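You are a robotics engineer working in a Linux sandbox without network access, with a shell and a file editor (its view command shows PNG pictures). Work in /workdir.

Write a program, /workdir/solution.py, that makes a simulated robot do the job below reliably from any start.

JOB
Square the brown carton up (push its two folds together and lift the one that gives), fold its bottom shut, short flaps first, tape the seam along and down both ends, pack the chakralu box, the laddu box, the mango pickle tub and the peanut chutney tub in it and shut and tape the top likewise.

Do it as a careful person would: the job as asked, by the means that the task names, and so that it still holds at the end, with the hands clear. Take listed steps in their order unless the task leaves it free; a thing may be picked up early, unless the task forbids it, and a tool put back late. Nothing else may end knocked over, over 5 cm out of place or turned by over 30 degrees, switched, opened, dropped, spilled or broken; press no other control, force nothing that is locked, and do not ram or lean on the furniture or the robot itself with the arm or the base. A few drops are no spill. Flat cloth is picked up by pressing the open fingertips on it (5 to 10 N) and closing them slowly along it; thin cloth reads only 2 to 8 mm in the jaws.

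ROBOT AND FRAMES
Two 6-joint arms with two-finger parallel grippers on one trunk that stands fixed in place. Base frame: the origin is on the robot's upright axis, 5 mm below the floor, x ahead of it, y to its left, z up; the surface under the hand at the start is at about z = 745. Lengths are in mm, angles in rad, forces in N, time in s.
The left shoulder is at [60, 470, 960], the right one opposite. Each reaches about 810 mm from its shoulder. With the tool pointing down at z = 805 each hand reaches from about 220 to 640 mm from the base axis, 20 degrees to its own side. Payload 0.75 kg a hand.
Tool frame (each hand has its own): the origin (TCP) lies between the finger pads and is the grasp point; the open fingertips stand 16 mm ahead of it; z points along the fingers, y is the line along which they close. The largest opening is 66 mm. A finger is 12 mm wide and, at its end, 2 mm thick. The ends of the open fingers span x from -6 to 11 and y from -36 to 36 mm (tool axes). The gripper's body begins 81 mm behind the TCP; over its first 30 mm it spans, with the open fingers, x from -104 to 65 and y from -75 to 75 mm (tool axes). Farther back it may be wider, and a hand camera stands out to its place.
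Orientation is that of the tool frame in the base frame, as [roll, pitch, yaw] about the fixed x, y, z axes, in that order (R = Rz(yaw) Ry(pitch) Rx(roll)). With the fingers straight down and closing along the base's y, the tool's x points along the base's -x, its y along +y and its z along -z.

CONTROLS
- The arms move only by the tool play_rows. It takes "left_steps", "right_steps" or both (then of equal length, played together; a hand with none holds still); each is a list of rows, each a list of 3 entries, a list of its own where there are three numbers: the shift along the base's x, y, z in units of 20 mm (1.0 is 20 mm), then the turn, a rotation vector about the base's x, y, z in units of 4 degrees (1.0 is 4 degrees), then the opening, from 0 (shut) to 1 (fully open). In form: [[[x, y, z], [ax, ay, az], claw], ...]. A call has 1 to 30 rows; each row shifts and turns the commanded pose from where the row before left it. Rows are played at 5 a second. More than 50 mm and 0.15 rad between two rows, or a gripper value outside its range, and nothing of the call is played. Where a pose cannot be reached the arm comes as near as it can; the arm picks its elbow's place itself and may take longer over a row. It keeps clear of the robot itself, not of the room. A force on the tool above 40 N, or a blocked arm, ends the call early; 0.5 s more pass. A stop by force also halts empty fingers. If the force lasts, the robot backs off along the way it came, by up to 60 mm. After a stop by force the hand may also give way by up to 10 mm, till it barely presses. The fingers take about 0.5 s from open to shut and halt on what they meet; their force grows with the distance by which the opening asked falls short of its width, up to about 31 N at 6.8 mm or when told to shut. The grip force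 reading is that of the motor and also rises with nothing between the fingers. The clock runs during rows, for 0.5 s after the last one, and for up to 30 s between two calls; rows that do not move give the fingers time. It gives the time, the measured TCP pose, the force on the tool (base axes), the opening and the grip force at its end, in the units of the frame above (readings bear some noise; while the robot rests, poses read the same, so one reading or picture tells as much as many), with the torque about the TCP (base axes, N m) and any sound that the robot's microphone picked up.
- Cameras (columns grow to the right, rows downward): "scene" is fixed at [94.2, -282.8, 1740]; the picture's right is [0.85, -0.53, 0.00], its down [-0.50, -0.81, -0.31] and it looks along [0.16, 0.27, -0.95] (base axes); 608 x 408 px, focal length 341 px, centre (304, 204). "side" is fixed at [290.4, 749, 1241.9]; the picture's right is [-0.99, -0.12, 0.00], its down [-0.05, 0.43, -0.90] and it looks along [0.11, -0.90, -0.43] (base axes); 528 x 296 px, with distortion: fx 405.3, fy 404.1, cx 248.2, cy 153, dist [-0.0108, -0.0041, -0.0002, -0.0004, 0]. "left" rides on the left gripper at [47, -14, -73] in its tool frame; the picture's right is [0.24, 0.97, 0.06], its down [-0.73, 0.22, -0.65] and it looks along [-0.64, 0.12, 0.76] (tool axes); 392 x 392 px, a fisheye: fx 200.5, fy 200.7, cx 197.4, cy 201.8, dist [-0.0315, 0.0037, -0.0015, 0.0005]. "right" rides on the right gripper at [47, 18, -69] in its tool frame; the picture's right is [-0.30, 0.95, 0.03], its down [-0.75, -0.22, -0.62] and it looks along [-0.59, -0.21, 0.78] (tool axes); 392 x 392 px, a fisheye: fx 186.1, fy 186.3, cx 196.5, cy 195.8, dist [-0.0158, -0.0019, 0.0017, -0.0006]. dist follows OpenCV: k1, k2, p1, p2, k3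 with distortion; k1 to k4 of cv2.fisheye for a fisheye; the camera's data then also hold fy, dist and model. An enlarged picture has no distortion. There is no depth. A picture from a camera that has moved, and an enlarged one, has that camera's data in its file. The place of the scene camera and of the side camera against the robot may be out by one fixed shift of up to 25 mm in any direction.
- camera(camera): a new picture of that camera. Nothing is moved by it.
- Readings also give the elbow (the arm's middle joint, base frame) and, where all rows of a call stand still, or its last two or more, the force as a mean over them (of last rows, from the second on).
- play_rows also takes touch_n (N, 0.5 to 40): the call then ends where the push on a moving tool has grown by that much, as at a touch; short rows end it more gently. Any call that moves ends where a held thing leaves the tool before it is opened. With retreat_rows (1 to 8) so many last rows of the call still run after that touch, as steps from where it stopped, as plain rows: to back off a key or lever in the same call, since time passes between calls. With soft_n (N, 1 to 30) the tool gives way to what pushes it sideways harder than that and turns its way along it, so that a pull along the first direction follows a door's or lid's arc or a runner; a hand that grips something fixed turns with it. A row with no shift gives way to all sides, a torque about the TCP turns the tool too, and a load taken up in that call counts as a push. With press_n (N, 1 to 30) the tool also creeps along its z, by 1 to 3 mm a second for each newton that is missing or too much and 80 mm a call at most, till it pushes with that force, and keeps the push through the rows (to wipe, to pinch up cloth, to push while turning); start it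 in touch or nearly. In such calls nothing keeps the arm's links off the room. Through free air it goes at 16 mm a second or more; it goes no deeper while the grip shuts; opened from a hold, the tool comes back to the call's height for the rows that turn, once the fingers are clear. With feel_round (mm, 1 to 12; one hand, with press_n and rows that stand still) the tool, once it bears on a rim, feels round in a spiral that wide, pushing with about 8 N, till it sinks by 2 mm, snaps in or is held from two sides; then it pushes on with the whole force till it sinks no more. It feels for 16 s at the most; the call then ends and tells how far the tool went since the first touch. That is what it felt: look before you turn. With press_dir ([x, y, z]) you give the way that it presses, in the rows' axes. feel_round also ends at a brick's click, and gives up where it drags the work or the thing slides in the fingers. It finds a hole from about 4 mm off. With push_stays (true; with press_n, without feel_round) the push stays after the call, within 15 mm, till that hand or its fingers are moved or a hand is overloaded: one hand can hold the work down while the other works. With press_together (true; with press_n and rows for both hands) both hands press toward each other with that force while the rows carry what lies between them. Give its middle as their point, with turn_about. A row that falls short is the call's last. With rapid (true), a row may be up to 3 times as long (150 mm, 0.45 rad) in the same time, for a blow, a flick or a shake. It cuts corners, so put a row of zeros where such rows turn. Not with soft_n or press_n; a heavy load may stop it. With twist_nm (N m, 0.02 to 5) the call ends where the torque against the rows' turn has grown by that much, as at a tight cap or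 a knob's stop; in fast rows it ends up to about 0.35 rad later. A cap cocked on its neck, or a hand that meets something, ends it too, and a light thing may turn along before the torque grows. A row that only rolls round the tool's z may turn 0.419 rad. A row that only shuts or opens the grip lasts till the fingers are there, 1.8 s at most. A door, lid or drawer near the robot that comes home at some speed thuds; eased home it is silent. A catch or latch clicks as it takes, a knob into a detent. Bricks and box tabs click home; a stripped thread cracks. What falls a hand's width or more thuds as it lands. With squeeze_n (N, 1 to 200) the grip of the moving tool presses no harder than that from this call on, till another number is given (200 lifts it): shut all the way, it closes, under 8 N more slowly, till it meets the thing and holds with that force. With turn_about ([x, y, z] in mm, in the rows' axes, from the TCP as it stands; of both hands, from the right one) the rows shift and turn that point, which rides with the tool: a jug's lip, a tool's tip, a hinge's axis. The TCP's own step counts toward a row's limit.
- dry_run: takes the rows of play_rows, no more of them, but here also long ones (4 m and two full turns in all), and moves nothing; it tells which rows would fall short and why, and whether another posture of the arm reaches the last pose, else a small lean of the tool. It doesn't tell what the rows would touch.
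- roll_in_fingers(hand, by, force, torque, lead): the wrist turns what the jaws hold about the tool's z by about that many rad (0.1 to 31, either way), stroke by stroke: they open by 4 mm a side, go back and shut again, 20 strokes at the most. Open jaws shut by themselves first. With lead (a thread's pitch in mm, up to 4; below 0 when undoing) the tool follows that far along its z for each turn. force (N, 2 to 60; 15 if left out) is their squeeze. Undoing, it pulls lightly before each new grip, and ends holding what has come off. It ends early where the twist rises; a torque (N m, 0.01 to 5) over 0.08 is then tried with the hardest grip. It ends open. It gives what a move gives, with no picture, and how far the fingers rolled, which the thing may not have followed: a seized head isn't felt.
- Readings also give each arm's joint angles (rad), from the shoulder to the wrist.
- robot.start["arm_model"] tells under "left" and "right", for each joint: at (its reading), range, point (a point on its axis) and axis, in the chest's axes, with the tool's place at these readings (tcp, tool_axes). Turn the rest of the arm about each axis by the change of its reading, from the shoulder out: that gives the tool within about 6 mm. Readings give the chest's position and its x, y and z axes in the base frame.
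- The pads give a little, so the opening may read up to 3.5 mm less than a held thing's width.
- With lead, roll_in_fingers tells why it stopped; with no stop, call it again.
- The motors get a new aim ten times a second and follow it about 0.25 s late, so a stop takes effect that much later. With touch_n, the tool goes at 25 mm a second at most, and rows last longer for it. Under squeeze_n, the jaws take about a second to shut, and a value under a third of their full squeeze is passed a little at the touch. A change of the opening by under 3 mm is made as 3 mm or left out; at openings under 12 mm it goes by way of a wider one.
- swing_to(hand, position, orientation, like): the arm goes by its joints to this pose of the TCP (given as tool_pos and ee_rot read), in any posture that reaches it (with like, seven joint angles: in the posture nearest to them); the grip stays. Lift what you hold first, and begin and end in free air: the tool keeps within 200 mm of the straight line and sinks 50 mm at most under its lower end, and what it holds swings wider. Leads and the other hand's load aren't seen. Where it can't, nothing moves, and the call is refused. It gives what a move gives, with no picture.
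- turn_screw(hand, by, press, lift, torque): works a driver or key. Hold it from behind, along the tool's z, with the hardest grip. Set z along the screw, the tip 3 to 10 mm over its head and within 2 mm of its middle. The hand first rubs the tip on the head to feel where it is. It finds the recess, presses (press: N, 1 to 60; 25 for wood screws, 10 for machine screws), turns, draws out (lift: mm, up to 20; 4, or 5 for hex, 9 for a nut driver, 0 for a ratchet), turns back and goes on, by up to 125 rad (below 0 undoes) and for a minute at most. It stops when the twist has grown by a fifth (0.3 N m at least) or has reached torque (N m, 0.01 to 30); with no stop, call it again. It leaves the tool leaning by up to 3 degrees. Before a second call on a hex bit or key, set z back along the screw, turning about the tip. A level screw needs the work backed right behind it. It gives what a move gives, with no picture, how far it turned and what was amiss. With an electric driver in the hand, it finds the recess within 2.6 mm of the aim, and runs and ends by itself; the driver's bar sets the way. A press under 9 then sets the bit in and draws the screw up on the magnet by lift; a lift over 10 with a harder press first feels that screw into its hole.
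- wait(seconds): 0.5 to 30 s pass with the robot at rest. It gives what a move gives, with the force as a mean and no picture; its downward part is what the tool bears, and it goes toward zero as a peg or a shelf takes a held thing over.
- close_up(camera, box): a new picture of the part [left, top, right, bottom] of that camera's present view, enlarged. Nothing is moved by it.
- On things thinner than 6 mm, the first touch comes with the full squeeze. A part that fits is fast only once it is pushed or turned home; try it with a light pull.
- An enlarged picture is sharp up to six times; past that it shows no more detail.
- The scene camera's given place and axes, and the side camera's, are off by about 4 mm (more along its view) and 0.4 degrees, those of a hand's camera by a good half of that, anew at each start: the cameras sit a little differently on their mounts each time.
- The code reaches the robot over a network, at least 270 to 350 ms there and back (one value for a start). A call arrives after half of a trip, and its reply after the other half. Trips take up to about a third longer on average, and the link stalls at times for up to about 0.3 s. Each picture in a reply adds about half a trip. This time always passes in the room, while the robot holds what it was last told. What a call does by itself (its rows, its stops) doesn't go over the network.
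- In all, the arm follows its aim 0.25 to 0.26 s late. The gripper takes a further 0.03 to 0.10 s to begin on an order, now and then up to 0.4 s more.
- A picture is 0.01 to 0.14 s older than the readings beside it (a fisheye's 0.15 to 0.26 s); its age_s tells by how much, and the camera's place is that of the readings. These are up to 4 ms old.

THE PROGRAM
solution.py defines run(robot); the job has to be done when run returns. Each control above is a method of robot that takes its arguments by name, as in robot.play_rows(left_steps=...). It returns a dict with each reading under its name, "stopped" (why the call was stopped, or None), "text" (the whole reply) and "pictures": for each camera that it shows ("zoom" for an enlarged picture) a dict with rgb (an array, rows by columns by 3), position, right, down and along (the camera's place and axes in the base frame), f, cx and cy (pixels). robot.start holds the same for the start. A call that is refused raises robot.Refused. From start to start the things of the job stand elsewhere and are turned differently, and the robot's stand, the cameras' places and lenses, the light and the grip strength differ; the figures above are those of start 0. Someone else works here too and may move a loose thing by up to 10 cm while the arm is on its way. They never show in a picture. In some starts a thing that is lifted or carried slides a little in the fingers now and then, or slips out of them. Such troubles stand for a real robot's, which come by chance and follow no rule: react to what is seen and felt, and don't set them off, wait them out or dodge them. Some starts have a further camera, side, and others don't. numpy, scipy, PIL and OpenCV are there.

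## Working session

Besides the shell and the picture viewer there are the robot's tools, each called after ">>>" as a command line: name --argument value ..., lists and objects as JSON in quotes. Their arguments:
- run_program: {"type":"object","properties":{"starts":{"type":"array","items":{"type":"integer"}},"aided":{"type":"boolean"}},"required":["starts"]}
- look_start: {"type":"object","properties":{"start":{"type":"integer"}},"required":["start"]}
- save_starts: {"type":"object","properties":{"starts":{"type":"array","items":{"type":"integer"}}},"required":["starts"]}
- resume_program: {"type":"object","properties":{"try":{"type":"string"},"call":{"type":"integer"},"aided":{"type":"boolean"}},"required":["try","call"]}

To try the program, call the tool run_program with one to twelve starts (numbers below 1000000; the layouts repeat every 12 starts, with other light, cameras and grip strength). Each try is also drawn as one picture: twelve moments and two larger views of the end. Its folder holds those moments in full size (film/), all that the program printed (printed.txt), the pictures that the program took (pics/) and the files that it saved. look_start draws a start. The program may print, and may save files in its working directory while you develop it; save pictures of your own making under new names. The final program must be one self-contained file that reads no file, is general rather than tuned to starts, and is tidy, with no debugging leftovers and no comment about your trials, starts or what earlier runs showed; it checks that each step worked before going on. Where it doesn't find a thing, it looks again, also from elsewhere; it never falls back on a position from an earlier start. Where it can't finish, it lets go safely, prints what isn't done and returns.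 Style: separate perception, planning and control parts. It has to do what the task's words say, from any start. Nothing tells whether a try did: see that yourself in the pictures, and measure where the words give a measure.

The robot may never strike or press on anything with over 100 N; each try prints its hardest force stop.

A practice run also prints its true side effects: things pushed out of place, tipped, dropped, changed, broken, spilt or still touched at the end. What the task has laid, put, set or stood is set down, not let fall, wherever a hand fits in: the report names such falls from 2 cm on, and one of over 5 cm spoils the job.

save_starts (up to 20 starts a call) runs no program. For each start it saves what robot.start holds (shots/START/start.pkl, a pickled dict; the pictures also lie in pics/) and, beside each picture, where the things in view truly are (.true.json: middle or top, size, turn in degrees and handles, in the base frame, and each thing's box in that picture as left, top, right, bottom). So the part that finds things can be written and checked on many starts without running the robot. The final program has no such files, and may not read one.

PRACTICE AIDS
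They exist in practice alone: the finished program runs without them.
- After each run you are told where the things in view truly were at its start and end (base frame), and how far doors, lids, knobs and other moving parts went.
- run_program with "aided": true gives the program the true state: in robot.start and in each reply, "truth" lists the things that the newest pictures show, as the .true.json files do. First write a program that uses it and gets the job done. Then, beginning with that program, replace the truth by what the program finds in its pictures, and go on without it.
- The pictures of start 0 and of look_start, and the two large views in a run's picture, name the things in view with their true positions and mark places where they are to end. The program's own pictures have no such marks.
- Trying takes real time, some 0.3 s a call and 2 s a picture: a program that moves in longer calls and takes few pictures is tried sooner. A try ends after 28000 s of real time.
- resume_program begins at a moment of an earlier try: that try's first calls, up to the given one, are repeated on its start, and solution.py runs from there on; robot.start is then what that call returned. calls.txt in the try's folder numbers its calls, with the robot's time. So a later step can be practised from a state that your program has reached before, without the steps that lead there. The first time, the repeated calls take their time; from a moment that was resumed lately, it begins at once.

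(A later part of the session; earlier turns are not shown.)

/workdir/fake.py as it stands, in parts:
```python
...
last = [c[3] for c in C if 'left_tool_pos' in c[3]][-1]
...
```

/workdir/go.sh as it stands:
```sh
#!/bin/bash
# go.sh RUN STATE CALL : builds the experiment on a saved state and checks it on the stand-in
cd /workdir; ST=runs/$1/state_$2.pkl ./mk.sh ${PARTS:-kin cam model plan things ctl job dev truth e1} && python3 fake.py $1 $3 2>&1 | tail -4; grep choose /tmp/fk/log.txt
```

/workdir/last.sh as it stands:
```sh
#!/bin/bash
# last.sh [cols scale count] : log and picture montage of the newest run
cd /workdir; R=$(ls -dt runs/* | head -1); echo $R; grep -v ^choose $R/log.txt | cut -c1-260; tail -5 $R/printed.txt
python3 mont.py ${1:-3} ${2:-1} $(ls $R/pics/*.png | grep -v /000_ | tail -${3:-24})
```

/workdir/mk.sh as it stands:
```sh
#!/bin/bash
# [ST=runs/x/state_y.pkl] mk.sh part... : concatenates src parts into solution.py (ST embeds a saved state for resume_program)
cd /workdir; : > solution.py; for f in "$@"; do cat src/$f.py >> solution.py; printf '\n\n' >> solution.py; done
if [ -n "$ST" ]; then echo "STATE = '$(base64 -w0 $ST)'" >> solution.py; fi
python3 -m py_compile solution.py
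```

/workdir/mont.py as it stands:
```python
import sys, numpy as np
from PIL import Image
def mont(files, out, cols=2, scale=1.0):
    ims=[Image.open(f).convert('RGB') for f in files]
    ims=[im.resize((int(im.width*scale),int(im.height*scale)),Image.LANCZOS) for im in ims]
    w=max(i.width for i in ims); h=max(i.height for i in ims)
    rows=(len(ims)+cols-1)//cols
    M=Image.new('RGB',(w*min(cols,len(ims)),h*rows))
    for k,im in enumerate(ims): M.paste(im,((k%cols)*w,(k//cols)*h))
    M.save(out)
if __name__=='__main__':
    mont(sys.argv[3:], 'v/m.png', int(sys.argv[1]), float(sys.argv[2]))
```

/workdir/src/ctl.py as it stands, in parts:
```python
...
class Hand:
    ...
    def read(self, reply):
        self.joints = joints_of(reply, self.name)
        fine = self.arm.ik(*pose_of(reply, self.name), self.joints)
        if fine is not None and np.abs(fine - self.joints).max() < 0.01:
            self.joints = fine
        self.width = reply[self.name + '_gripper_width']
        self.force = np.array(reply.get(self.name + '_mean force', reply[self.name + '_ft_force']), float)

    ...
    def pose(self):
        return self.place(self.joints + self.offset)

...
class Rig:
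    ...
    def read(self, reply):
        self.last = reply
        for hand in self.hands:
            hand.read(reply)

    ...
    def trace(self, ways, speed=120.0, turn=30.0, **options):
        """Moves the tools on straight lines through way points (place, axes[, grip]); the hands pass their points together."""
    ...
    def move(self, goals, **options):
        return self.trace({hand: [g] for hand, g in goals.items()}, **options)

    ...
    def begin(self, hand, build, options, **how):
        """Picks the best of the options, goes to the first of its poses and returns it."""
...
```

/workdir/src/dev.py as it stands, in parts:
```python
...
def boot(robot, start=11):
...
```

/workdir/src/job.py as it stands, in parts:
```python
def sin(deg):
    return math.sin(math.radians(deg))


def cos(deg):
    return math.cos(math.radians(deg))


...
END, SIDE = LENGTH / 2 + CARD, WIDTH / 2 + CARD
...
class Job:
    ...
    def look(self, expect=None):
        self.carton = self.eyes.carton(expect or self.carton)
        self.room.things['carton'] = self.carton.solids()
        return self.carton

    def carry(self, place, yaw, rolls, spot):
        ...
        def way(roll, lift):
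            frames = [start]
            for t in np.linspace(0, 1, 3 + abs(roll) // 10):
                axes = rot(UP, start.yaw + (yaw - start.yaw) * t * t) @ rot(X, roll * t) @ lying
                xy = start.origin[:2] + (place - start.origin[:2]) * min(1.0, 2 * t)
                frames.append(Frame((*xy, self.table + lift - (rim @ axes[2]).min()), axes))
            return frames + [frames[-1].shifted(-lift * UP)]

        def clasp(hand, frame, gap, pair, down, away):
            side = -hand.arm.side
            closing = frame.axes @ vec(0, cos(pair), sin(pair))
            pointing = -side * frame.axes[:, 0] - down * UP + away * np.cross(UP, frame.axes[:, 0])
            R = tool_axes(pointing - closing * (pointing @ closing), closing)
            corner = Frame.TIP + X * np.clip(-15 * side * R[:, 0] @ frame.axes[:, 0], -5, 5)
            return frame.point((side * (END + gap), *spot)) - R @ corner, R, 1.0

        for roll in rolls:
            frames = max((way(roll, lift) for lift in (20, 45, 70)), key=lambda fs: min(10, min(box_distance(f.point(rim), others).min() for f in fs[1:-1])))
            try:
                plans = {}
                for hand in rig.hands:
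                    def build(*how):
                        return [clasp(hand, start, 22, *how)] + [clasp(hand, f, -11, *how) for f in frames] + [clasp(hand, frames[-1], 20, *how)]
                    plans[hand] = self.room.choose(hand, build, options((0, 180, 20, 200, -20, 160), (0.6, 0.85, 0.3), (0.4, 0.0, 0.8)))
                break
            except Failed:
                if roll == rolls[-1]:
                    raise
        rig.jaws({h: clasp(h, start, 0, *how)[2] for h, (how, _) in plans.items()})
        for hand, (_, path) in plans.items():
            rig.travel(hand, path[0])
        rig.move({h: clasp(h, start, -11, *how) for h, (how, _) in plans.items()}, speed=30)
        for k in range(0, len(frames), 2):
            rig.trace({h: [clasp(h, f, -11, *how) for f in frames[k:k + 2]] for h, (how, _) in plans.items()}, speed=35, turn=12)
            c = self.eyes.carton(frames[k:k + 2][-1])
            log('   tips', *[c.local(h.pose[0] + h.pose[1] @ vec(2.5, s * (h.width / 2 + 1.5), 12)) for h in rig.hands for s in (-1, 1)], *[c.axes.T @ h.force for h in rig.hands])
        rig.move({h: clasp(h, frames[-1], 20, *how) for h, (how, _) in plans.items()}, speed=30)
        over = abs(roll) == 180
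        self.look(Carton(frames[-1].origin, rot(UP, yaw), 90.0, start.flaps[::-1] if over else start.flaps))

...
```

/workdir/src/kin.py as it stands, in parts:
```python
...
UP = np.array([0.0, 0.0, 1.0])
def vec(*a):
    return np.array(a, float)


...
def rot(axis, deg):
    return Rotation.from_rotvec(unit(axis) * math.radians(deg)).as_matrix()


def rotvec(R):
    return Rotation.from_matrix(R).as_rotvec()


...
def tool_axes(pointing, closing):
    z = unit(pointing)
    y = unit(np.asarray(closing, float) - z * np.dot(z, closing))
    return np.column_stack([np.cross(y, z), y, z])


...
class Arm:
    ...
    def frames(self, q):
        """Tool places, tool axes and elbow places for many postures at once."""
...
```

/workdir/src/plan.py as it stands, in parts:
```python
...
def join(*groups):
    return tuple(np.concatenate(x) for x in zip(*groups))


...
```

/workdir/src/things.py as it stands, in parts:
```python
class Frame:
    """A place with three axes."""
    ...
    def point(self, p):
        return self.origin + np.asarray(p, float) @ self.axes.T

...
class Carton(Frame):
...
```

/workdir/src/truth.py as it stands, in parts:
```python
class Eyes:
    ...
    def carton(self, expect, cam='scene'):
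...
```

```bash
cd /workdir && cp src/e1.py src/e_chain.py && cat > src/e1.py <<'EOF'
def run(robot):
    global log
    robot, rig, job = boot(robot); L, Rt = rig.hands
    job.look(Carton((459, -5, 820), rot(UP, -79) @ rot(X, 90)))
    def clasp(hand, frame, gap, lean, sign, dz=0):
        side = -hand.arm.side
        R = frame.axes @ tool_axes((-side * cos(lean), 0, -sin(lean)), (0, sign, 0))
        corner = Frame.TIP + X * np.clip(-60 * side * R[:, 0] @ frame.axes[:, 0], -5, 7)
        return frame.point((side * (END + gap), 22 + dz, 0)) - R @ corner, R, 1.0
    real = log
    for lean, sign in ((0, 1), (15, 1), (30, 1), (15, -1), (28, -1), (42, -1)):
        log = lambda *a: None
        f = job.look(); how = {L: (0, 1), Rt: (lean, sign)}
        for h in how: rig.begin(h, lambda: [clasp(h, f, 20, *how[h]), clasp(h, f, -12, *how[h], 60)], {(): 0})
        rig.move({h: clasp(h, f, -9, *how[h]) for h in how}, speed=30)
        rig.move({h: clasp(h, f, -9, *how[h], 20) for h in how}, speed=30)
        out = []
        for up in (0, 20, 40, 60, 80):
            gap = -9 - (220 - math.sqrt(220 ** 2 - up ** 2)) / 2
            rig.move({L: clasp(L, f, gap, *how[L], 20 + up), Rt: clasp(Rt, f, gap, *how[Rt], 20)}, speed=20)
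            c = job.look()
            drop = [h.pose[0][2] - c.point((-h.arm.side * 110, 0, 0))[2] for h in how]
            out.append('%d: skew %.0f v %.0f %.0f' % (up, c.skew, *drop))
            if drop[1] > 38 or drop[0] < 10: break
        real(lean, sign, 'skew %.0f' % f.skew, ' | '.join(out))
        rig.trace({h: [clasp(h, f, -4, *how[h]), clasp(h, f, 20, *how[h])] for h in how}, speed=30)
EOF
./go.sh 020_start11 open 20 | head -4
```

```text
0.3 s
fake ok
```

>>> resume_program --try "020_start11" --call 20 --aided true

```text
start 11: the program ran to its end; ended at 222 s after 101 calls; force stops 0; side effects: none; picture: runs/045_start11/film.png
truly, at the start (base frame, mm): brown carton middle [446.0, 51.0, 744.0], turned -79.0 degrees; chakralu box middle [569.0, 262.0, 762.0], turned -157.0 degrees; brown carton inside top [402.0, 43.0, 820.0], turned -79.0 degrees; laddu box middle [435.0, 315.0, 760.0], turned -155.0 degrees; mango pickle tub middle [531.0, -264.0, 761.0], turned -56.0 degrees; peanut chutney tub middle [350.0, -313.0, 761.0], turned -83.0 degrees; brown carton back bottom flap middle [386.0, -113.0, 753.0], turned to 0.0 degrees (shut 90.0, open 0.0); brown carton back wall middle [474.0, -96.0, 753.0], turned to 178.0 degrees (shut 90.0, open 0.0); brown carton left bottom flap middle [356.0, 70.0, 750.0], turned to 0.0 degrees (shut 90.0, open 0.0); brown carton front bottom flap middle [359.0, 35.0, 744.0], turned to 0.0 degrees (shut 90.0, open 0.0); brown carton left wall middle [440.0, 85.0, 750.0], turned to 2.0 degrees (shut 90.0, open 0.0); brown carton back top flap middle [561.0, -80.0, 753.0], turned to 0.0 degrees (shut 90.0, open 0.0); brown carton left top flap middle [523.0, 101.0, 750.0], turned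 to 0.0 degrees (shut 90.0, open 0.0); brown carton front top flap middle [533.0, 67.0, 744.0], turned to 0.0 degrees (shut 90.0, open 0.0); red tape gun middle [482.0, -432.0, 771.0], turned -3.0 degrees
truly, at the end (base frame, mm): brown carton middle [476.0, -35.0, 744.0], turned -79.0 degrees; chakralu box middle [569.0, 262.0, 762.0], turned -157.0 degrees; laddu box middle [435.0, 315.0, 760.0], turned -155.0 degrees; mango pickle tub middle [550.0, -265.0, 768.0], turned 9.0 degrees; peanut chutney tub middle [350.0, -313.0, 761.0], turned -83.0 degrees; brown carton right wall middle [498.0, -148.0, 820.0], turned to 87.3 degrees (shut 90.0, open 0.0); brown carton left wall middle [455.0, 71.0, 821.0], turned to 87.3 degrees (shut 90.0, open 0.0); brown carton right bottom flap middle [414.0, -165.0, 820.0], turned to -0.0 degrees (shut 90.0, open 0.0); brown carton left bottom flap middle [371.0, 55.0, 821.0], turned to 0.0 degrees (shut 90.0, open 0.0); brown carton left top flap middle [538.0, 87.0, 821.0], turned to 0.0 degrees (shut 90.0, open 0.0); brown carton right top flap middle [581.0, -132.0, 820.0], turned to -0.0 degrees (shut 90.0, open 0.0); brown carton back wall middle [477.0, -42.0, 897.0], turned to 92.7 degrees (shut 90.0, open 0.0); brown carton back bottom flap middle [390.0, -59.0, 897.0], turned to 0.0 degrees (shut 90.0, open 0.0); brown carton back top flap middle [564.0, -25.0, 897.0], turned to 0.0 degrees (shut 90.0, open 0.0); brown carton front bottom flap middle [388.0, -53.0, 744.0], turned to 0.1 degrees (shut 90.0, open 0.0); brown carton front top flap middle [563.0, -18.0, 744.0], turned to 0.3 degrees (shut 90.0, open 0.0)
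truly, parts that move: brown carton back bottom flap turns from 90 (shut) to 0 (open) degrees: 0 at the start, 0 to 0 on the way, 0 at the end; brown carton back wall turns from 90 (shut) to 0 (open) degrees: 178 at the start, 66.6 to 178 on the way, 92.7 at the end; brown carton left bottom flap turns from 90 (shut) to 0 (open) degrees: 0 at the start, 0 to 0 on the way, 0 at the end; brown carton front bottom flap turns from 90 (shut) to 0 (open) degrees: 0 at the start, 0 to 0.1 on the way, 0.1 at the end; brown carton left wall turns from 90 (shut) to 0 (open) degrees: 2 at the start, 2 to 113.4 on the way, 87.3 at the end; brown carton back top flap turns from 90 (shut) to 0 (open) degrees: 0 at the start, 0 to 0 on the way, 0 at the end; brown carton left top flap turns from 90 (shut) to 0 (open) degrees: 0 at the start, 0 to 0 on the way, 0 at the end; brown carton front top flap turns from 90 (shut) to 0 (open) degrees: 0 at the start, 0 to 0.3 on the way, 0.3 at the end
```

```bash
cd /workdir && ./last.sh 5 0.5 10
```

```text
runs/045_start11
#21 carton [459.6  -8.4 820.5] az -79.0 up [-0.0, 1.0, 0.0] skew 87 [[0, 0, 0, 0], [0, 0, 0, 0]] n 11
0 1 skew 87 0: skew 90 v 22 26 | 20: skew 96 v 22 26 | 40: skew 102 v 22 27 | 60: skew 108 v 22 26 | 80: skew 113 v 22 27
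15 1 skew 87 0: skew 90 v 23 25 | 20: skew 96 v 23 25 | 40: skew 102 v 23 25 | 60: skew 107 v 22 25 | 80: skew 112 v 23 25
30 1 skew 87 0: skew 90 v 23 27 | 20: skew 96 v 23 27 | 40: skew 102 v 23 27 | 60: skew 107 v 23 27 | 80: skew 112 v 23 27
15 -1 skew 87 0: skew 90 v 23 24 | 20: skew 96 v 23 25 | 40: skew 102 v 22 24 | 60: skew 107 v 23 24 | 80: skew 113 v 23 25
28 -1 skew 87 0: skew 90 v 23 25 | 20: skew 96 v 23 25 | 40: skew 102 v 23 25 | 60: skew 107 v 23 25 | 80: skew 113 v 23 25
42 -1 skew 87 0: skew 90 v 24 26 | 20: skew 96 v 24 26 | 40: skew 102 v 24 26 | 60: skew 108 v 23 26 | 80: skew 113 v 23 26
```

```bash
cd /workdir && cat > src/e1.py <<'EOF'
def run(robot):
    global log
    robot, rig, job = boot(robot); L, Rt = rig.hands
    f = job.look(Carton((459, -5, 820), rot(UP, -79) @ rot(X, 90)))
    def clasp(hand, frame, gap, lean):
        side = -hand.arm.side
        R = frame.axes @ tool_axes((-side * cos(lean), 0, -sin(lean)), (0, 1, 0))
        corner = Frame.TIP + X * np.clip(-60 * side * R[:, 0] @ frame.axes[:, 0], -8, 10)
        return frame.point((side * (END + gap), 28, 0)) - R @ corner, R, 1.0
    real = log; log = lambda *a: None
    how = {L: 0, Rt: 35}
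    for h in how: rig.begin(h, lambda: [clasp(h, f, 20, how[h]), clasp(h, f, -12, how[h])], {(): 0})
    rig.move({h: clasp(h, f, -9, how[h]) for h in how}, speed=30)
    def step(tag, d, roll=0, leans=(0, 35), speed=35):
        g = Frame(f.point(d), f.axes @ rot(X, roll))
        rig.move({h: clasp(h, g, -9, l) for h, l in zip(how, leans)}, speed=speed, turn=12)
        c = job.look()
        real(tag, 'skew %.0f' % c.skew, *[g.axes.T @ (h.pose[0] + h.pose[1] @ Frame.TIP - c.point((-h.arm.side * 110, 0, 0))) for h in how], *[g.axes.T @ h.force for h in how])
    step('lift', (0, 20, 0)); step('pivot', (0, 20, 0), 0, (10, 25)); step('pivot back', (0, 20, 0))
    step('lift', (0, 60, 0)); step('toward', (0, 60, 40)); step('along-', (-30, 60, 40)); step('along+', (20, 60, 40))
    step('roll', (20, 60, 40), -10); step('roll', (20, 70, 40), -20); step('back', (20, 60, 40)); step('fast', (-20, 60, 0), speed=70); step('fast', (20, 80, 40), speed=70)
EOF
./go.sh 020_start11 open 20 | head -4
```

```text
0.2 s
fake ok
```

>>> resume_program --try "020_start11" --call 20 --aided true

```text
start 11: the program ran to its end; ended at 110 s after 31 calls; force stops 0; side effects: parcel right is still touched; parcel left is still touched; picture: runs/046_start11/film.png
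truly, at the start (base frame, mm): brown carton middle [446.0, 51.0, 744.0], turned -79.0 degrees; chakralu box middle [569.0, 262.0, 762.0], turned -157.0 degrees; brown carton inside top [402.0, 43.0, 820.0], turned -79.0 degrees; laddu box middle [435.0, 315.0, 760.0], turned -155.0 degrees; mango pickle tub middle [531.0, -264.0, 761.0], turned -56.0 degrees; peanut chutney tub middle [350.0, -313.0, 761.0], turned -83.0 degrees; brown carton back bottom flap middle [386.0, -113.0, 753.0], turned to 0.0 degrees (shut 90.0, open 0.0); brown carton back wall middle [474.0, -96.0, 753.0], turned to 178.0 degrees (shut 90.0, open 0.0); brown carton left bottom flap middle [356.0, 70.0, 750.0], turned to 0.0 degrees (shut 90.0, open 0.0); brown carton front bottom flap middle [359.0, 35.0, 744.0], turned to 0.0 degrees (shut 90.0, open 0.0); brown carton left wall middle [440.0, 85.0, 750.0], turned to 2.0 degrees (shut 90.0, open 0.0); brown carton back top flap middle [561.0, -80.0, 753.0], turned to 0.0 degrees (shut 90.0, open 0.0); brown carton left top flap middle [523.0, 101.0, 750.0], turned to 0.0 degrees (shut 90.0, open 0.0); brown carton front top flap middle [533.0, 67.0, 744.0], turned to 0.0 degrees (shut 90.0, open 0.0); red tape gun middle [482.0, -432.0, 771.0], turned -3.0 degrees
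truly, at the end (base frame, mm): brown carton middle [434.0, -39.0, 824.0], turned -79.0 degrees; chakralu box middle [569.0, 262.0, 762.0], turned -157.0 degrees; brown carton inside top [390.0, -48.0, 901.0], turned -79.0 degrees; laddu box middle [435.0, 315.0, 760.0], turned -155.0 degrees; mango pickle tub middle [534.0, -264.0, 761.0], turned -56.0 degrees; peanut chutney tub middle [350.0, -313.0, 761.0], turned -83.0 degrees; brown carton left wall middle [412.0, 70.0, 901.0], turned to 89.5 degrees (shut 90.0, open 0.0); brown carton right wall middle [456.0, -149.0, 902.0], turned to 89.5 degrees (shut 90.0, open 0.0); brown carton left bottom flap middle [329.0, 54.0, 901.0], turned to 0.0 degrees (shut 90.0, open 0.0); brown carton right bottom flap middle [372.0, -166.0, 902.0], turned to -0.0 degrees (shut 90.0, open 0.0); brown carton right top flap middle [539.0, -133.0, 901.0], turned to -0.0 degrees (shut 90.0, open 0.0); brown carton left top flap middle [495.0, 87.0, 901.0], turned to 0.0 degrees (shut 90.0, open 0.0); brown carton back wall middle [434.0, -40.0, 978.0], turned to 90.5 degrees (shut 90.0, open 0.0); brown carton back bottom flap middle [347.0, -57.0, 978.0], turned to 0.0 degrees (shut 90.0, open 0.0); brown carton back top flap middle [521.0, -22.0, 978.0], turned to 0.0 degrees (shut 90.0, open 0.0); brown carton front bottom flap middle [347.0, -57.0, 824.0], turned to 0.0 degrees (shut 90.0, open 0.0)
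truly, parts that move: brown carton back bottom flap turns from 90 (shut) to 0 (open) degrees: 0 at the start, 0 to 0 on the way, 0 at the end; brown carton back wall turns from 90 (shut) to 0 (open) degrees: 178 at the start, 89.5 to 178 on the way, 90.5 at the end; brown carton left bottom flap turns from 90 (shut) to 0 (open) degrees: 0 at the start, 0 to 0 on the way, 0 at the end; brown carton front bottom flap turns from 90 (shut) to 0 (open) degrees: 0 at the start, 0 to 0 on the way, 0 at the end; brown carton left wall turns from 90 (shut) to 0 (open) degrees: 2 at the start, 2 to 90.6 on the way, 89.5 at the end; brown carton back top flap turns from 90 (shut) to 0 (open) degrees: 0 at the start, 0 to 0 on the way, 0 at the end; brown carton left top flap turns from 90 (shut) to 0 (open) degrees: 0 at the start, 0 to 0 on the way, 0 at the end; brown carton front top flap turns from 90 (shut) to 0 (open) degrees: 0 at the start, 0 to 0.2 on the way, 0.2 at the end
```

```bash
cd /workdir && ./last.sh 5 0.5 10
```

```text
runs/046_start11
#21 carton [459.6  -8.4 820.5] az -79.0 up [-0.0, 1.0, 0.0] skew 87 [[0, 0, 0, 0], [0, 0, 0, 0]] n 11
lift skew 89 [-3.3 27.6  2.5] [ 7.6 31.  -8.1] [ -3.8 -10.9  -7.7] [  5.9 -10.5  -7.4]
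pivot skew 89 [-4.3 27.6  3. ] [ 6.6 31.  -8. ] [ -2.8 -11.2  -8.1] [6.6 5.4 8.5]
pivot back skew 89 [-3.  27.9  2.3] [ 7.9 30.3 -7.5] [-11.3   4.7   8.6] [  5.9 -10.   -7.5]
lift skew 89 [-2.8 27.   2.3] [ 7.9 30.3 -7.2] [ -0.  -10.   -8.2] [  4.9 -10.2  -9.5]
toward skew 91 [-3.3 25.8  2.1] [ 7.8 30.5 -7.3] [-2.1 -7.9 -8.3] [ 6.9 -9.8 -8.5]
along- skew 89 [-3.2 27.5  2.7] [ 8.3 30.7 -6.7] [-1.7 -9.7 -6.8] [12.6  5.   7.5]
along+ skew 89 [-3.4 27.3  2.5] [ 7.9 30.4 -7.3] [-16.    4.7   7.7] [ 5.6 -9.7 -8.3]
roll skew 88 [-3.1 27.1  2.7] [ 7.8 30.2 -6.5] [-15.3   2.7   8.3] [ 8.  -9.3  0.4]
roll skew 88 [-2.9 27.3  2.7] [ 7.9 30.1 -5.9] [-10.1  -8.6   0.8] [ 7.8 -8.  -2. ]
back skew 90 [-3.1 28.1  1.9] [ 8.  32.3 -7.8] [-4.7  1.3 -4.2] [10.1  4.7 -1. ]
fast skew 89 [-2.9 27.7  3. ] [ 7.9 31.  -6.3] [-11.1   4.7   8.8] [10.1  4.2  8.1]
fast skew 90 [-3.3 27.4  2.5] [ 7.7 30.2 -6.8] [-4.2 -8.6 -8.8] [ 6.5 -8.5 -8.9]
```

```bash
cd /workdir; cp src/e_chain.py src/e1.py; python3 - <<'EOF'
s=open('src/job.py').read()
s=s.replace("corner = Frame.TIP + X * np.clip(-15 * side * R[:, 0] @ frame.axes[:, 0], -5, 5)","corner = vec(np.clip(-30 * side * R[:, 0] @ frame.axes[:, 0], -6, 6), 0, 16)")
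s=s.replace("            R = tool_axes(pointing - closing * (pointing @ closing), closing)\n","            R = tool_axes(-side * frame.axes[:, 0] + across * np.clip(pointing @ across, -0.55, 0.55), closing)\n")
s=s.replace("            pointing = -side * frame.axes[:, 0] - down * UP + away * np.cross(UP, frame.axes[:, 0])\n","            pointing = away * np.cross(UP, frame.axes[:, 0]) - down * UP\n            across = np.cross(closing, frame.axes[:, 0])\n")
s=s.replace("(0.6, 0.85, 0.3), (0.4, 0.0, 0.8)","(0.55, 0.3, 0.0), (0.4, 0.0, 0.7)").replace("-11, *how","-10, *how")
a=s.index("        for k in range(0, len(frames), 2)"); b=s.index("        rig.move({h: clasp(h, frames[-1], 20")
s=s[:a]+"        rig.trace({h: [clasp(h, f, -10, *how) for f in frames[1:]] for h, (how, _) in plans.items()}, speed=50, turn=20)\n"+s[b:]
open('src/job.py','w').write(s)
EOF
./go.sh 020_start11 open 20 | head -4
```

```text
1.2 s
fake ok
choose left (0, 0.55, 0.4) gap 24 ease 0.35 [ 30.  42. 126. -27. -79. -85.] [ 46.  19. 130. -24. -32.  14.]
choose right (0, 0.55, 0.7) gap 12 ease 0.25 [ 19.  47. 108. 124.  75. -69.] [16. 56. 56. 58. 91. 65.]
```

>>> resume_program --try "020_start11" --call 20 --aided true

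```text
start 11: the program ran to its end; ended at 88 s after 11 calls; force stops 0; side effects: none; picture: runs/047_start11/film.png
truly, at the start (base frame, mm): brown carton middle [446.0, 51.0, 744.0], turned -79.0 degrees; chakralu box middle [569.0, 262.0, 762.0], turned -157.0 degrees; brown carton inside top [402.0, 43.0, 820.0], turned -79.0 degrees; laddu box middle [435.0, 315.0, 760.0], turned -155.0 degrees; mango pickle tub middle [531.0, -264.0, 761.0], turned -56.0 degrees; peanut chutney tub middle [350.0, -313.0, 761.0], turned -83.0 degrees; brown carton back bottom flap middle [386.0, -113.0, 753.0], turned to 0.0 degrees (shut 90.0, open 0.0); brown carton back wall middle [474.0, -96.0, 753.0], turned to 178.0 degrees (shut 90.0, open 0.0); brown carton left bottom flap middle [356.0, 70.0, 750.0], turned to 0.0 degrees (shut 90.0, open 0.0); brown carton front bottom flap middle [359.0, 35.0, 744.0], turned to 0.0 degrees (shut 90.0, open 0.0); brown carton left wall middle [440.0, 85.0, 750.0], turned to 2.0 degrees (shut 90.0, open 0.0); brown carton back top flap middle [561.0, -80.0, 753.0], turned to 0.0 degrees (shut 90.0, open 0.0); brown carton left top flap middle [523.0, 101.0, 750.0], turned to 0.0 degrees (shut 90.0, open 0.0); brown carton front top flap middle [533.0, 67.0, 744.0], turned to 0.0 degrees (shut 90.0, open 0.0); red tape gun middle [482.0, -432.0, 771.0], turned -3.0 degrees
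truly, at the end (base frame, mm): brown carton middle [333.0, 9.0, 744.0], turned -89.0 degrees; chakralu box middle [569.0, 262.0, 762.0], turned -157.0 degrees; brown carton inside top [288.0, 8.0, 820.0], turned -89.0 degrees; laddu box middle [435.0, 315.0, 760.0], turned -155.0 degrees; mango pickle tub middle [534.0, -264.0, 761.0], turned -56.0 degrees; peanut chutney tub middle [350.0, -313.0, 761.0], turned -83.0 degrees; brown carton left wall middle [332.0, 79.0, 809.0], turned to 56.5 degrees (shut 90.0, open 0.0); brown carton left top flap middle [417.0, 80.0, 809.0], turned to 0.0 degrees (shut 90.0, open 0.0); brown carton right top flap middle [420.0, -142.0, 807.0], turned to 1.4 degrees (shut 90.0, open 0.0); brown carton back top flap middle [423.0, -72.0, 872.0], turned to 0.9 degrees (shut 90.0, open 0.0); brown carton left bottom flap middle [247.0, 78.0, 809.0], turned to 0.0 degrees (shut 90.0, open 0.0); brown carton front top flap middle [422.0, 10.0, 744.0], turned to 1.0 degrees (shut 90.0, open 0.0); brown carton back wall middle [334.0, -74.0, 872.0], turned to 123.5 degrees (shut 90.0, open 0.0); brown carton right wall middle [335.0, -144.0, 807.0], turned to 56.5 degrees (shut 90.0, open 0.0); brown carton front bottom flap middle [244.0, 7.0, 743.0], turned to -0.2 degrees (shut 90.0, open 0.0); brown carton back bottom flap middle [246.0, -75.0, 872.0], turned to 0.2 degrees (shut 90.0, open 0.0)
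truly, parts that move: brown carton back bottom flap turns from 90 (shut) to 0 (open) degrees: 0 at the start, 0 to 0.2 on the way, 0.2 at the end; brown carton back wall turns from 90 (shut) to 0 (open) degrees: 178 at the start, 90.1 to 178 on the way, 123.5 at the end; brown carton left bottom flap turns from 90 (shut) to 0 (open) degrees: 0 at the start, 0 to 0 on the way, 0 at the end; brown carton front bottom flap turns from 90 (shut) to 0 (open) degrees: 0 at the start, -0.2 to 0 on the way, -0.2 at the end; brown carton left wall turns from 90 (shut) to 0 (open) degrees: 2 at the start, 2 to 89.9 on the way, 56.5 at the end; brown carton back top flap turns from 90 (shut) to 0 (open) degrees: 0 at the start, 0 to 0.9 on the way, 0.9 at the end; brown carton left top flap turns from 90 (shut) to 0 (open) degrees: 0 at the start, 0 to 0 on the way, 0 at the end; brown carton front top flap turns from 90 (shut) to 0 (open) degrees: 0 at the start, 0 to 1 on the way, 1 at the end
```

```bash
cd /workdir && ./last.sh 5 0.5 10
```

```text
runs/047_start11
#21 carton [459.6  -8.4 820.5] az -79.0 up [-0.0, 1.0, 0.0] skew 87 [[0, 0, 0, 0], [0, 0, 0, 0]] n 11
#31 carton [333.7 -32.5 807.9] az -89.1 up [0.0, -1.0, 0.0] skew 124 [[1, 1, 1, 0], [0, 0, 0, 0]] n 11
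== mark stand call 31
```

```bash
cd /workdir && cp src/job.py /tmp/job_keep.py && python3 - <<'EOF'
s=open('src/job.py').read()
s=s.replace("3 + abs(roll) // 10","34")
s=s.replace("        rig.trace({h: [clasp(h, f, -10, *how) for f in frames[1:]] for h, (how, _) in plans.items()}, speed=50, turn=20)\n","""        global log
        real = log
        for f in frames[1:]:
            rig.move({h: clasp(h, f, -10, *how) for h, (how, _) in plans.items()}, speed=50, turn=20)
            log = lambda *a: None; c = self.eyes.carton(f); log = real
            tips = [f.axes.T @ (h.pose[0] + h.pose[1] @ vec(0, 0, 16) - c.point((-h.arm.side * 110, 0, 0))) for h in rig.hands]
            log('%.0f' % rig.last['t'], 'skew %.0f' % c.skew, np.degrees(rotvec(f.axes.T @ c.axes)).round(), *tips, *[(f.axes.T @ h.force).round() for h in rig.hands])
            if abs(c.skew - 90) > 10: return
""")
open('src/job.py','w').write(s)
EOF
./go.sh 020_start11 open 20 | head -4; cp /tmp/job_keep.py src/job.py
```

```text
  File "solution.py", line 729, in carry
    log('%.0f' % rig.last['t'], 'skew %.0f' % c.skew, np.degrees(rotvec(f.axes.T @ c.axes)).round(), *tips, *[(f.axes.T @ h.force).round() for h in rig.hands])
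                                              ^^^^^^
AttributeError: 'Frame' object has no attribute 'skew'
```

>>> resume_program --try "020_start11" --call 20 --aided true

```text
start 11: the program ran to its end; ended at 101 s after 37 calls; force stops 0; side effects: parcel right is still touched; parcel back is still touched; parcel right top is still touched; picture: runs/048_start11/film.png
truly, at the start (base frame, mm): brown carton middle [446.0, 51.0, 744.0], turned -79.0 degrees; chakralu box middle [569.0, 262.0, 762.0], turned -157.0 degrees; brown carton inside top [402.0, 43.0, 820.0], turned -79.0 degrees; laddu box middle [435.0, 315.0, 760.0], turned -155.0 degrees; mango pickle tub middle [531.0, -264.0, 761.0], turned -56.0 degrees; peanut chutney tub middle [350.0, -313.0, 761.0], turned -83.0 degrees; brown carton back bottom flap middle [386.0, -113.0, 753.0], turned to 0.0 degrees (shut 90.0, open 0.0); brown carton back wall middle [474.0, -96.0, 753.0], turned to 178.0 degrees (shut 90.0, open 0.0); brown carton left bottom flap middle [356.0, 70.0, 750.0], turned to 0.0 degrees (shut 90.0, open 0.0); brown carton front bottom flap middle [359.0, 35.0, 744.0], turned to 0.0 degrees (shut 90.0, open 0.0); brown carton left wall middle [440.0, 85.0, 750.0], turned to 2.0 degrees (shut 90.0, open 0.0); brown carton back top flap middle [561.0, -80.0, 753.0], turned to 0.0 degrees (shut 90.0, open 0.0); brown carton left top flap middle [523.0, 101.0, 750.0], turned to 0.0 degrees (shut 90.0, open 0.0); brown carton front top flap middle [533.0, 67.0, 744.0], turned to 0.0 degrees (shut 90.0, open 0.0); red tape gun middle [482.0, -432.0, 771.0], turned -3.0 degrees
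truly, at the end (base frame, mm): brown carton middle [366.0, -14.0, 760.0], turned -79.0 degrees; chakralu box middle [569.0, 262.0, 762.0], turned -157.0 degrees; brown carton inside top [320.0, -11.0, 836.0], turned -79.0 degrees; laddu box middle [435.0, 315.0, 760.0], turned -155.0 degrees; mango pickle tub middle [534.0, -264.0, 761.0], turned -56.0 degrees; peanut chutney tub middle [350.0, -313.0, 761.0], turned -83.0 degrees; brown carton right top flap middle [474.0, -127.0, 850.0], turned to -0.0 degrees (shut 90.0, open 0.0); brown carton right wall middle [391.0, -142.0, 850.0], turned to 65.5 degrees (shut 90.0, open 0.0); brown carton left top flap middle [433.0, 91.0, 818.0], turned to 0.0 degrees (shut 90.0, open 0.0); brown carton left wall middle [350.0, 75.0, 818.0], turned to 65.5 degrees (shut 90.0, open 0.0); brown carton back top flap middle [461.0, -37.0, 908.0], turned to 0.0 degrees (shut 90.0, open 0.0); brown carton back wall middle [374.0, -53.0, 908.0], turned to 114.5 degrees (shut 90.0, open 0.0); brown carton right bottom flap middle [307.0, -158.0, 850.0], turned to 0.0 degrees (shut 90.0, open 0.0); brown carton left bottom flap middle [266.0, 59.0, 818.0], turned to 0.0 degrees (shut 90.0, open 0.0); brown carton back bottom flap middle [287.0, -70.0, 908.0], turned to 0.0 degrees (shut 90.0, open 0.0); brown carton front top flap middle [454.0, 3.0, 761.0], turned to 1.2 degrees (shut 90.0, open 0.0)
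truly, parts that move: brown carton back bottom flap turns from 90 (shut) to 0 (open) degrees: 0 at the start, 0 to 0 on the way, 0 at the end; brown carton back wall turns from 90 (shut) to 0 (open) degrees: 178 at the start, 89.8 to 178 on the way, 114.5 at the end; brown carton left bottom flap turns from 90 (shut) to 0 (open) degrees: 0 at the start, 0 to 0 on the way, 0 at the end; brown carton front bottom flap turns from 90 (shut) to 0 (open) degrees: 0 at the start, 0 to 0 on the way, 0 at the end; brown carton left wall turns from 90 (shut) to 0 (open) degrees: 2 at the start, 2 to 90.2 on the way, 65.5 at the end; brown carton back top flap turns from 90 (shut) to 0 (open) degrees: 0 at the start, 0 to 0 on the way, 0 at the end; brown carton left top flap turns from 90 (shut) to 0 (open) degrees: 0 at the start, 0 to 0 on the way, 0 at the end; brown carton front top flap turns from 90 (shut) to 0 (open) degrees: 0 at the start, 0 to 1.2 on the way, 1.2 at the end
```

```bash
cd /workdir && ./last.sh 5 0.5 5 | head -16
```

```text
runs/048_start11
#21 carton [459.6  -8.4 820.5] az -79.0 up [-0.0, 1.0, 0.0] skew 87 [[0, 0, 0, 0], [0, 0, 0, 0]] n 11
78 skew 90 [-0. -0.  1.] [-4.3 27.2 -3.9] [ 8.1 32.2 -4.9] [ -4. -12.  -7.] [  8. -10.  -9.]
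79 skew 90 [ 0. -1.  0.] [-4.3 26.9 -4. ] [ 8.2 31.8 -4.9] [ -4. -11.  -8.] [  7. -10.  -8.]
81 skew 90 [-0. -1.  0.] [-4.6 26.7 -3.8] [ 8.  32.  -4.7] [ -3. -10.  -8.] [  7.  -8. -10.]
83 skew 90 [-0. -1.  0.] [-4.6 27.1 -3.9] [ 8.4 31.6 -5. ] [ -4. -11.  -9.] [  7.  -8. -10.]
84 skew 90 [-0. -1.  0.] [-4.9 27.1 -3.5] [ 8.1 31.8 -4.2] [ -3. -10.  -9.] [  8.  -8. -10.]
86 skew 90 [ 0. -1.  0.] [-4.8 26.9 -3.6] [ 8.2 31.8 -3.9] [-4. -9. -9.] [  8.  -7. -11.]
88 skew 90 [-0. -1. -0.] [-4.8 26.9 -4. ] [ 8.2 31.6 -4.5] [-2. -9. -9.] [ 7. -6. -9.]
89 skew 90 [-0. -1.  0.] [-5.  27.3 -3.8] [ 8.3 31.7 -3.6] [ -3.  -7. -10.] [  7.  -5. -12.]
91 skew 90 [-0. -1. -0.] [-4.8 26.5 -4.5] [ 8.  32.  -3.5] [-5. -8. -7.] [ 8. -5. -7.]
92 skew 90 [-0. -0.  0.] [-4.6 27.3 -4.6] [ 8.5 30.7 -3.3] [-10.  -8.  -4.] [ 9. -7. -3.]
94 skew 89 [ 0. -1.  1.] [-5.  26.6 -4.2] [ 7.9 31.  -3.1] [-13.  -9.  -3.] [10. -7. -3.]
96 skew 89 [ 0. -0.  1.] [-5.1 26.8 -4.6] [ 8.2 31.2 -2.5] [-13.  -9.  -4.] [10. -8. -3.]
97 skew 89 [ 0. -0.  1.] [-4.9 26.7 -4.4] [ 8.3 31.1 -2.6] [-12.  -8.  -4.] [ 9. -7. -3.]
99 skew 88 [ 0. -1.  2.] [-5.5 29.6 -2.8] [ 7.9 31.  -2.4] [-13.  -8.  -5.] [ 9. -7. -3.]
```

```bash
cd /workdir && tail -3 runs/048_start11/log.txt; python3 mont.py 3 0.8 $(ls runs/048_start11/pics/*zoom.png | tail -3)
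```

```text
99 skew 88 [ 0. -1.  2.] [-5.5 29.6 -2.8] [ 7.9 31.  -2.4] [-13.  -8.  -5.] [ 9. -7. -3.]
100 skew 67 [39.  1. 17.] [  2.9 116.1  16.8] [10.4 60.5 -1.4] [-3. -6. -4.] [ 1. -6. -4.]
== mark stand call 57
```

View /workdir/v/m.png

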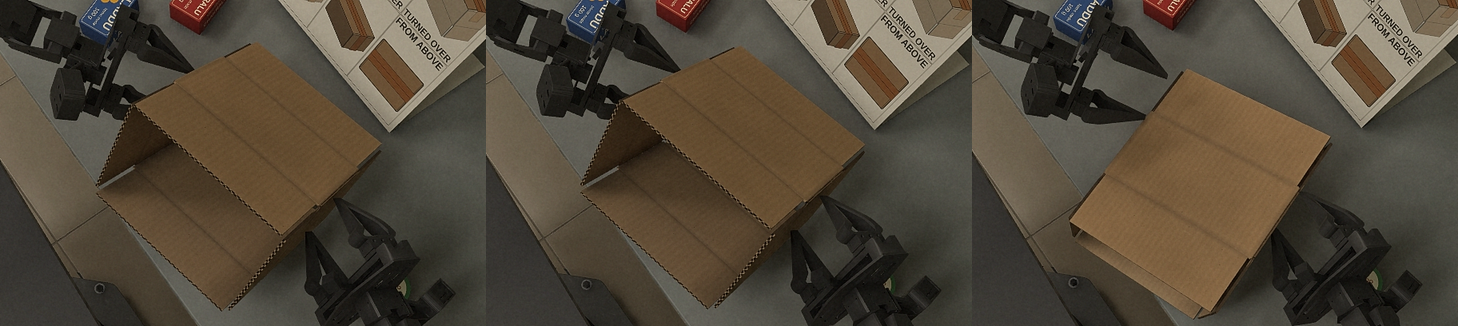

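```bash
cd /workdir && cat > src/e1.py <<'EOF'
def run(robot):
    global log
    robot, rig, job = boot(robot); L, Rt = rig.hands
    f = job.look(Carton((459, -5, 820), rot(UP, -79) @ rot(X, 90)))
    def clasp(hand, frame, gap, lean):
        side = -hand.arm.side
        R = frame.axes @ tool_axes((-side * cos(lean), 0, -sin(lean)), (0, 1, 0))
        corner = vec(np.clip(-60 * side * R[:, 0] @ frame.axes[:, 0], -6, 8), 0, 16)
        return frame.point((side * (END + gap), 28, 0)) - R @ corner, R, 1.0
    real = log; log = lambda *a: None
    for h in rig.hands: rig.begin(h, lambda: [clasp(h, f, 20, 0), clasp(h, f, -12, 0), clasp(h, Frame(f.point((20, 90, 40)), f.axes @ rot(X, -50)), -12, 0)], {(): 0})
    rig.move({h: clasp(h, f, -11, 0) for h in rig.hands}, speed=30)
    def step(d, roll, leans, gap=-11, say=True):
        g = Frame(f.point(d), f.axes @ rot(X, roll))
        rig.move({h: clasp(h, g, gap, l) for h, l in zip(rig.hands, leans)}, speed=40, turn=15)
        if not say: return
        c = job.look(g)
        real(roll, leans, gap, 'skew %.0f' % c.skew, *[g.axes.T @ (h.pose[0] + h.pose[1] @ vec(0, 0, 16) - c.point((-h.arm.side * 110, 0, 0))) for h in rig.hands], (g.axes.T @ Rt.force).round())
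        if abs(c.skew - 90) > 10: raise Failed
    try:
        step((0, 20, 0), 0, (0, 0))
        for leans in ((0, 0), (12, 12), (20, 20), (-20, 25), (25, 0), (30, 0)):
            step((20, 90, 40), -50, leans, say=False); step((20, 90, 40), -35, leans, -17, say=False); step((0, 40, 0), 0, leans)
    except Failed:
        pass
EOF
./go.sh 020_start11 open 20 | head -4
```

```text
  File "solution.py", line 678, in look
    self.room.things['carton'] = self.carton.solids()
                                 ^^^^^^^^^^^^^^^^^^
AttributeError: 'Frame' object has no attribute 'solids'
```

>>> resume_program --try "020_start11" --call 20 --aided true

```text
start 11: the program ran to its end; ended at 120 s after 26 calls; force stops 0; side effects: parcel left is still touched; parcel right top is still touched; picture: runs/049_start11/film.png
truly, at the start (base frame, mm): brown carton middle [446.0, 51.0, 744.0], turned -79.0 degrees; chakralu box middle [569.0, 262.0, 762.0], turned -157.0 degrees; brown carton inside top [402.0, 43.0, 820.0], turned -79.0 degrees; laddu box middle [435.0, 315.0, 760.0], turned -155.0 degrees; mango pickle tub middle [531.0, -264.0, 761.0], turned -56.0 degrees; peanut chutney tub middle [350.0, -313.0, 761.0], turned -83.0 degrees; brown carton back bottom flap middle [386.0, -113.0, 753.0], turned to 0.0 degrees (shut 90.0, open 0.0); brown carton back wall middle [474.0, -96.0, 753.0], turned to 178.0 degrees (shut 90.0, open 0.0); brown carton left bottom flap middle [356.0, 70.0, 750.0], turned to 0.0 degrees (shut 90.0, open 0.0); brown carton front bottom flap middle [359.0, 35.0, 744.0], turned to 0.0 degrees (shut 90.0, open 0.0); brown carton left wall middle [440.0, 85.0, 750.0], turned to 2.0 degrees (shut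 90.0, open 0.0); brown carton back top flap middle [561.0, -80.0, 753.0], turned to 0.0 degrees (shut 90.0, open 0.0); brown carton left top flap middle [523.0, 101.0, 750.0], turned to 0.0 degrees (shut 90.0, open 0.0); brown carton front top flap middle [533.0, 67.0, 744.0], turned to 0.0 degrees (shut 90.0, open 0.0); red tape gun middle [482.0, -432.0, 771.0], turned -3.0 degrees
truly, at the end (base frame, mm): brown carton middle [347.0, -74.0, 846.0], turned -85.0 degrees; chakralu box middle [569.0, 262.0, 762.0], turned -157.0 degrees; brown carton inside top [382.0, -79.0, 928.0], turned -85.0 degrees; laddu box middle [435.0, 315.0, 760.0], turned -155.0 degrees; mango pickle tub middle [542.0, -269.0, 761.0], turned -62.0 degrees; peanut chutney tub middle [350.0, -313.0, 761.0], turned -83.0 degrees; brown carton left top flap middle [442.0, 78.0, 834.0], turned to 0.0 degrees (shut 90.0, open 0.0); brown carton left wall middle [391.0, 68.0, 901.0], turned to 113.9 degrees (shut 90.0, open 0.0); brown carton right wall middle [411.0, -154.0, 881.0], turned to 113.9 degrees (shut 90.0, open 0.0); brown carton right top flap middle [462.0, -144.0, 814.0], turned to -1.0 degrees (shut 90.0, open 0.0); brown carton back wall middle [454.0, -12.0, 937.0], turned to 66.1 degrees (shut 90.0, open 0.0); brown carton back top flap middle [508.0, -1.0, 867.0], turned to 0.0 degrees (shut 90.0, open 0.0); brown carton left bottom flap middle [340.0, 57.0, 968.0], turned to 0.0 degrees (shut 90.0, open 0.0); brown carton right bottom flap middle [360.0, -164.0, 948.0], turned to -0.0 degrees (shut 90.0, open 0.0); brown carton back bottom flap middle [401.0, -23.0, 1007.0], turned to 0.0 degrees (shut 90.0, open 0.0); brown carton front top flap middle [405.0, -63.0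, 779.0], turned to 8.2 degrees (shut 90.0, open 0.0)
truly, parts that move: brown carton back bottom flap turns from 90 (shut) to 0 (open) degrees: 0 at the start, 0 to 0 on the way, 0 at the end; brown carton back wall turns from 90 (shut) to 0 (open) degrees: 178 at the start, 61.7 to 178 on the way, 66.1 at the end; brown carton left bottom flap turns from 90 (shut) to 0 (open) degrees: 0 at the start, 0 to 0 on the way, 0 at the end; brown carton front bottom flap turns from 90 (shut) to 0 (open) degrees: 0 at the start, 0 to 0 on the way, 0 at the end; brown carton left wall turns from 90 (shut) to 0 (open) degrees: 2 at the start, 2 to 118.3 on the way, 113.9 at the end; brown carton back top flap turns from 90 (shut) to 0 (open) degrees: 0 at the start, 0 to 0 on the way, 0 at the end; brown carton left top flap turns from 90 (shut) to 0 (open) degrees: 0 at the start, 0 to 0 on the way, 0 at the end; brown carton front top flap turns from 90 (shut) to 0 (open) degrees: 0 at the start, 0 to 8.2 on the way, 8.2 at the end
```

```bash
cd /workdir && ./last.sh 5 0.5 5 | head -16
```

```text
runs/049_start11
#21 carton [459.6  -8.4 820.5] az -79.0 up [-0.0, 1.0, 0.0] skew 87 [[0, 0, 0, 0], [0, 0, 0, 0]] n 11
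0 (0, 0) -11 skew 90 [-3.2 26.   0.8] [ 4.  34.7 -0.4] [ 11. -10. -12.]
0 (0, 0) -11 skew 90 [-3.1 26.5  1.4] [ 4.1 35.6 -0.5] [12.  4. 10.]
0 (12, 12) -11 skew 91 [-3.3 26.4  1.5] [ 6.1 35.3  0.1] [11.  5. 10.]
0 (20, 20) -11 skew 91 [-4.  26.7  2. ] [ 7.4 35.9  0.3] [11.  5.  8.]
0 (-20, 25) -11 skew 114 [-21.8 -14.6 -45.7] [-14.8  39.4 -97.5] [ 3. 18. -0.]
```

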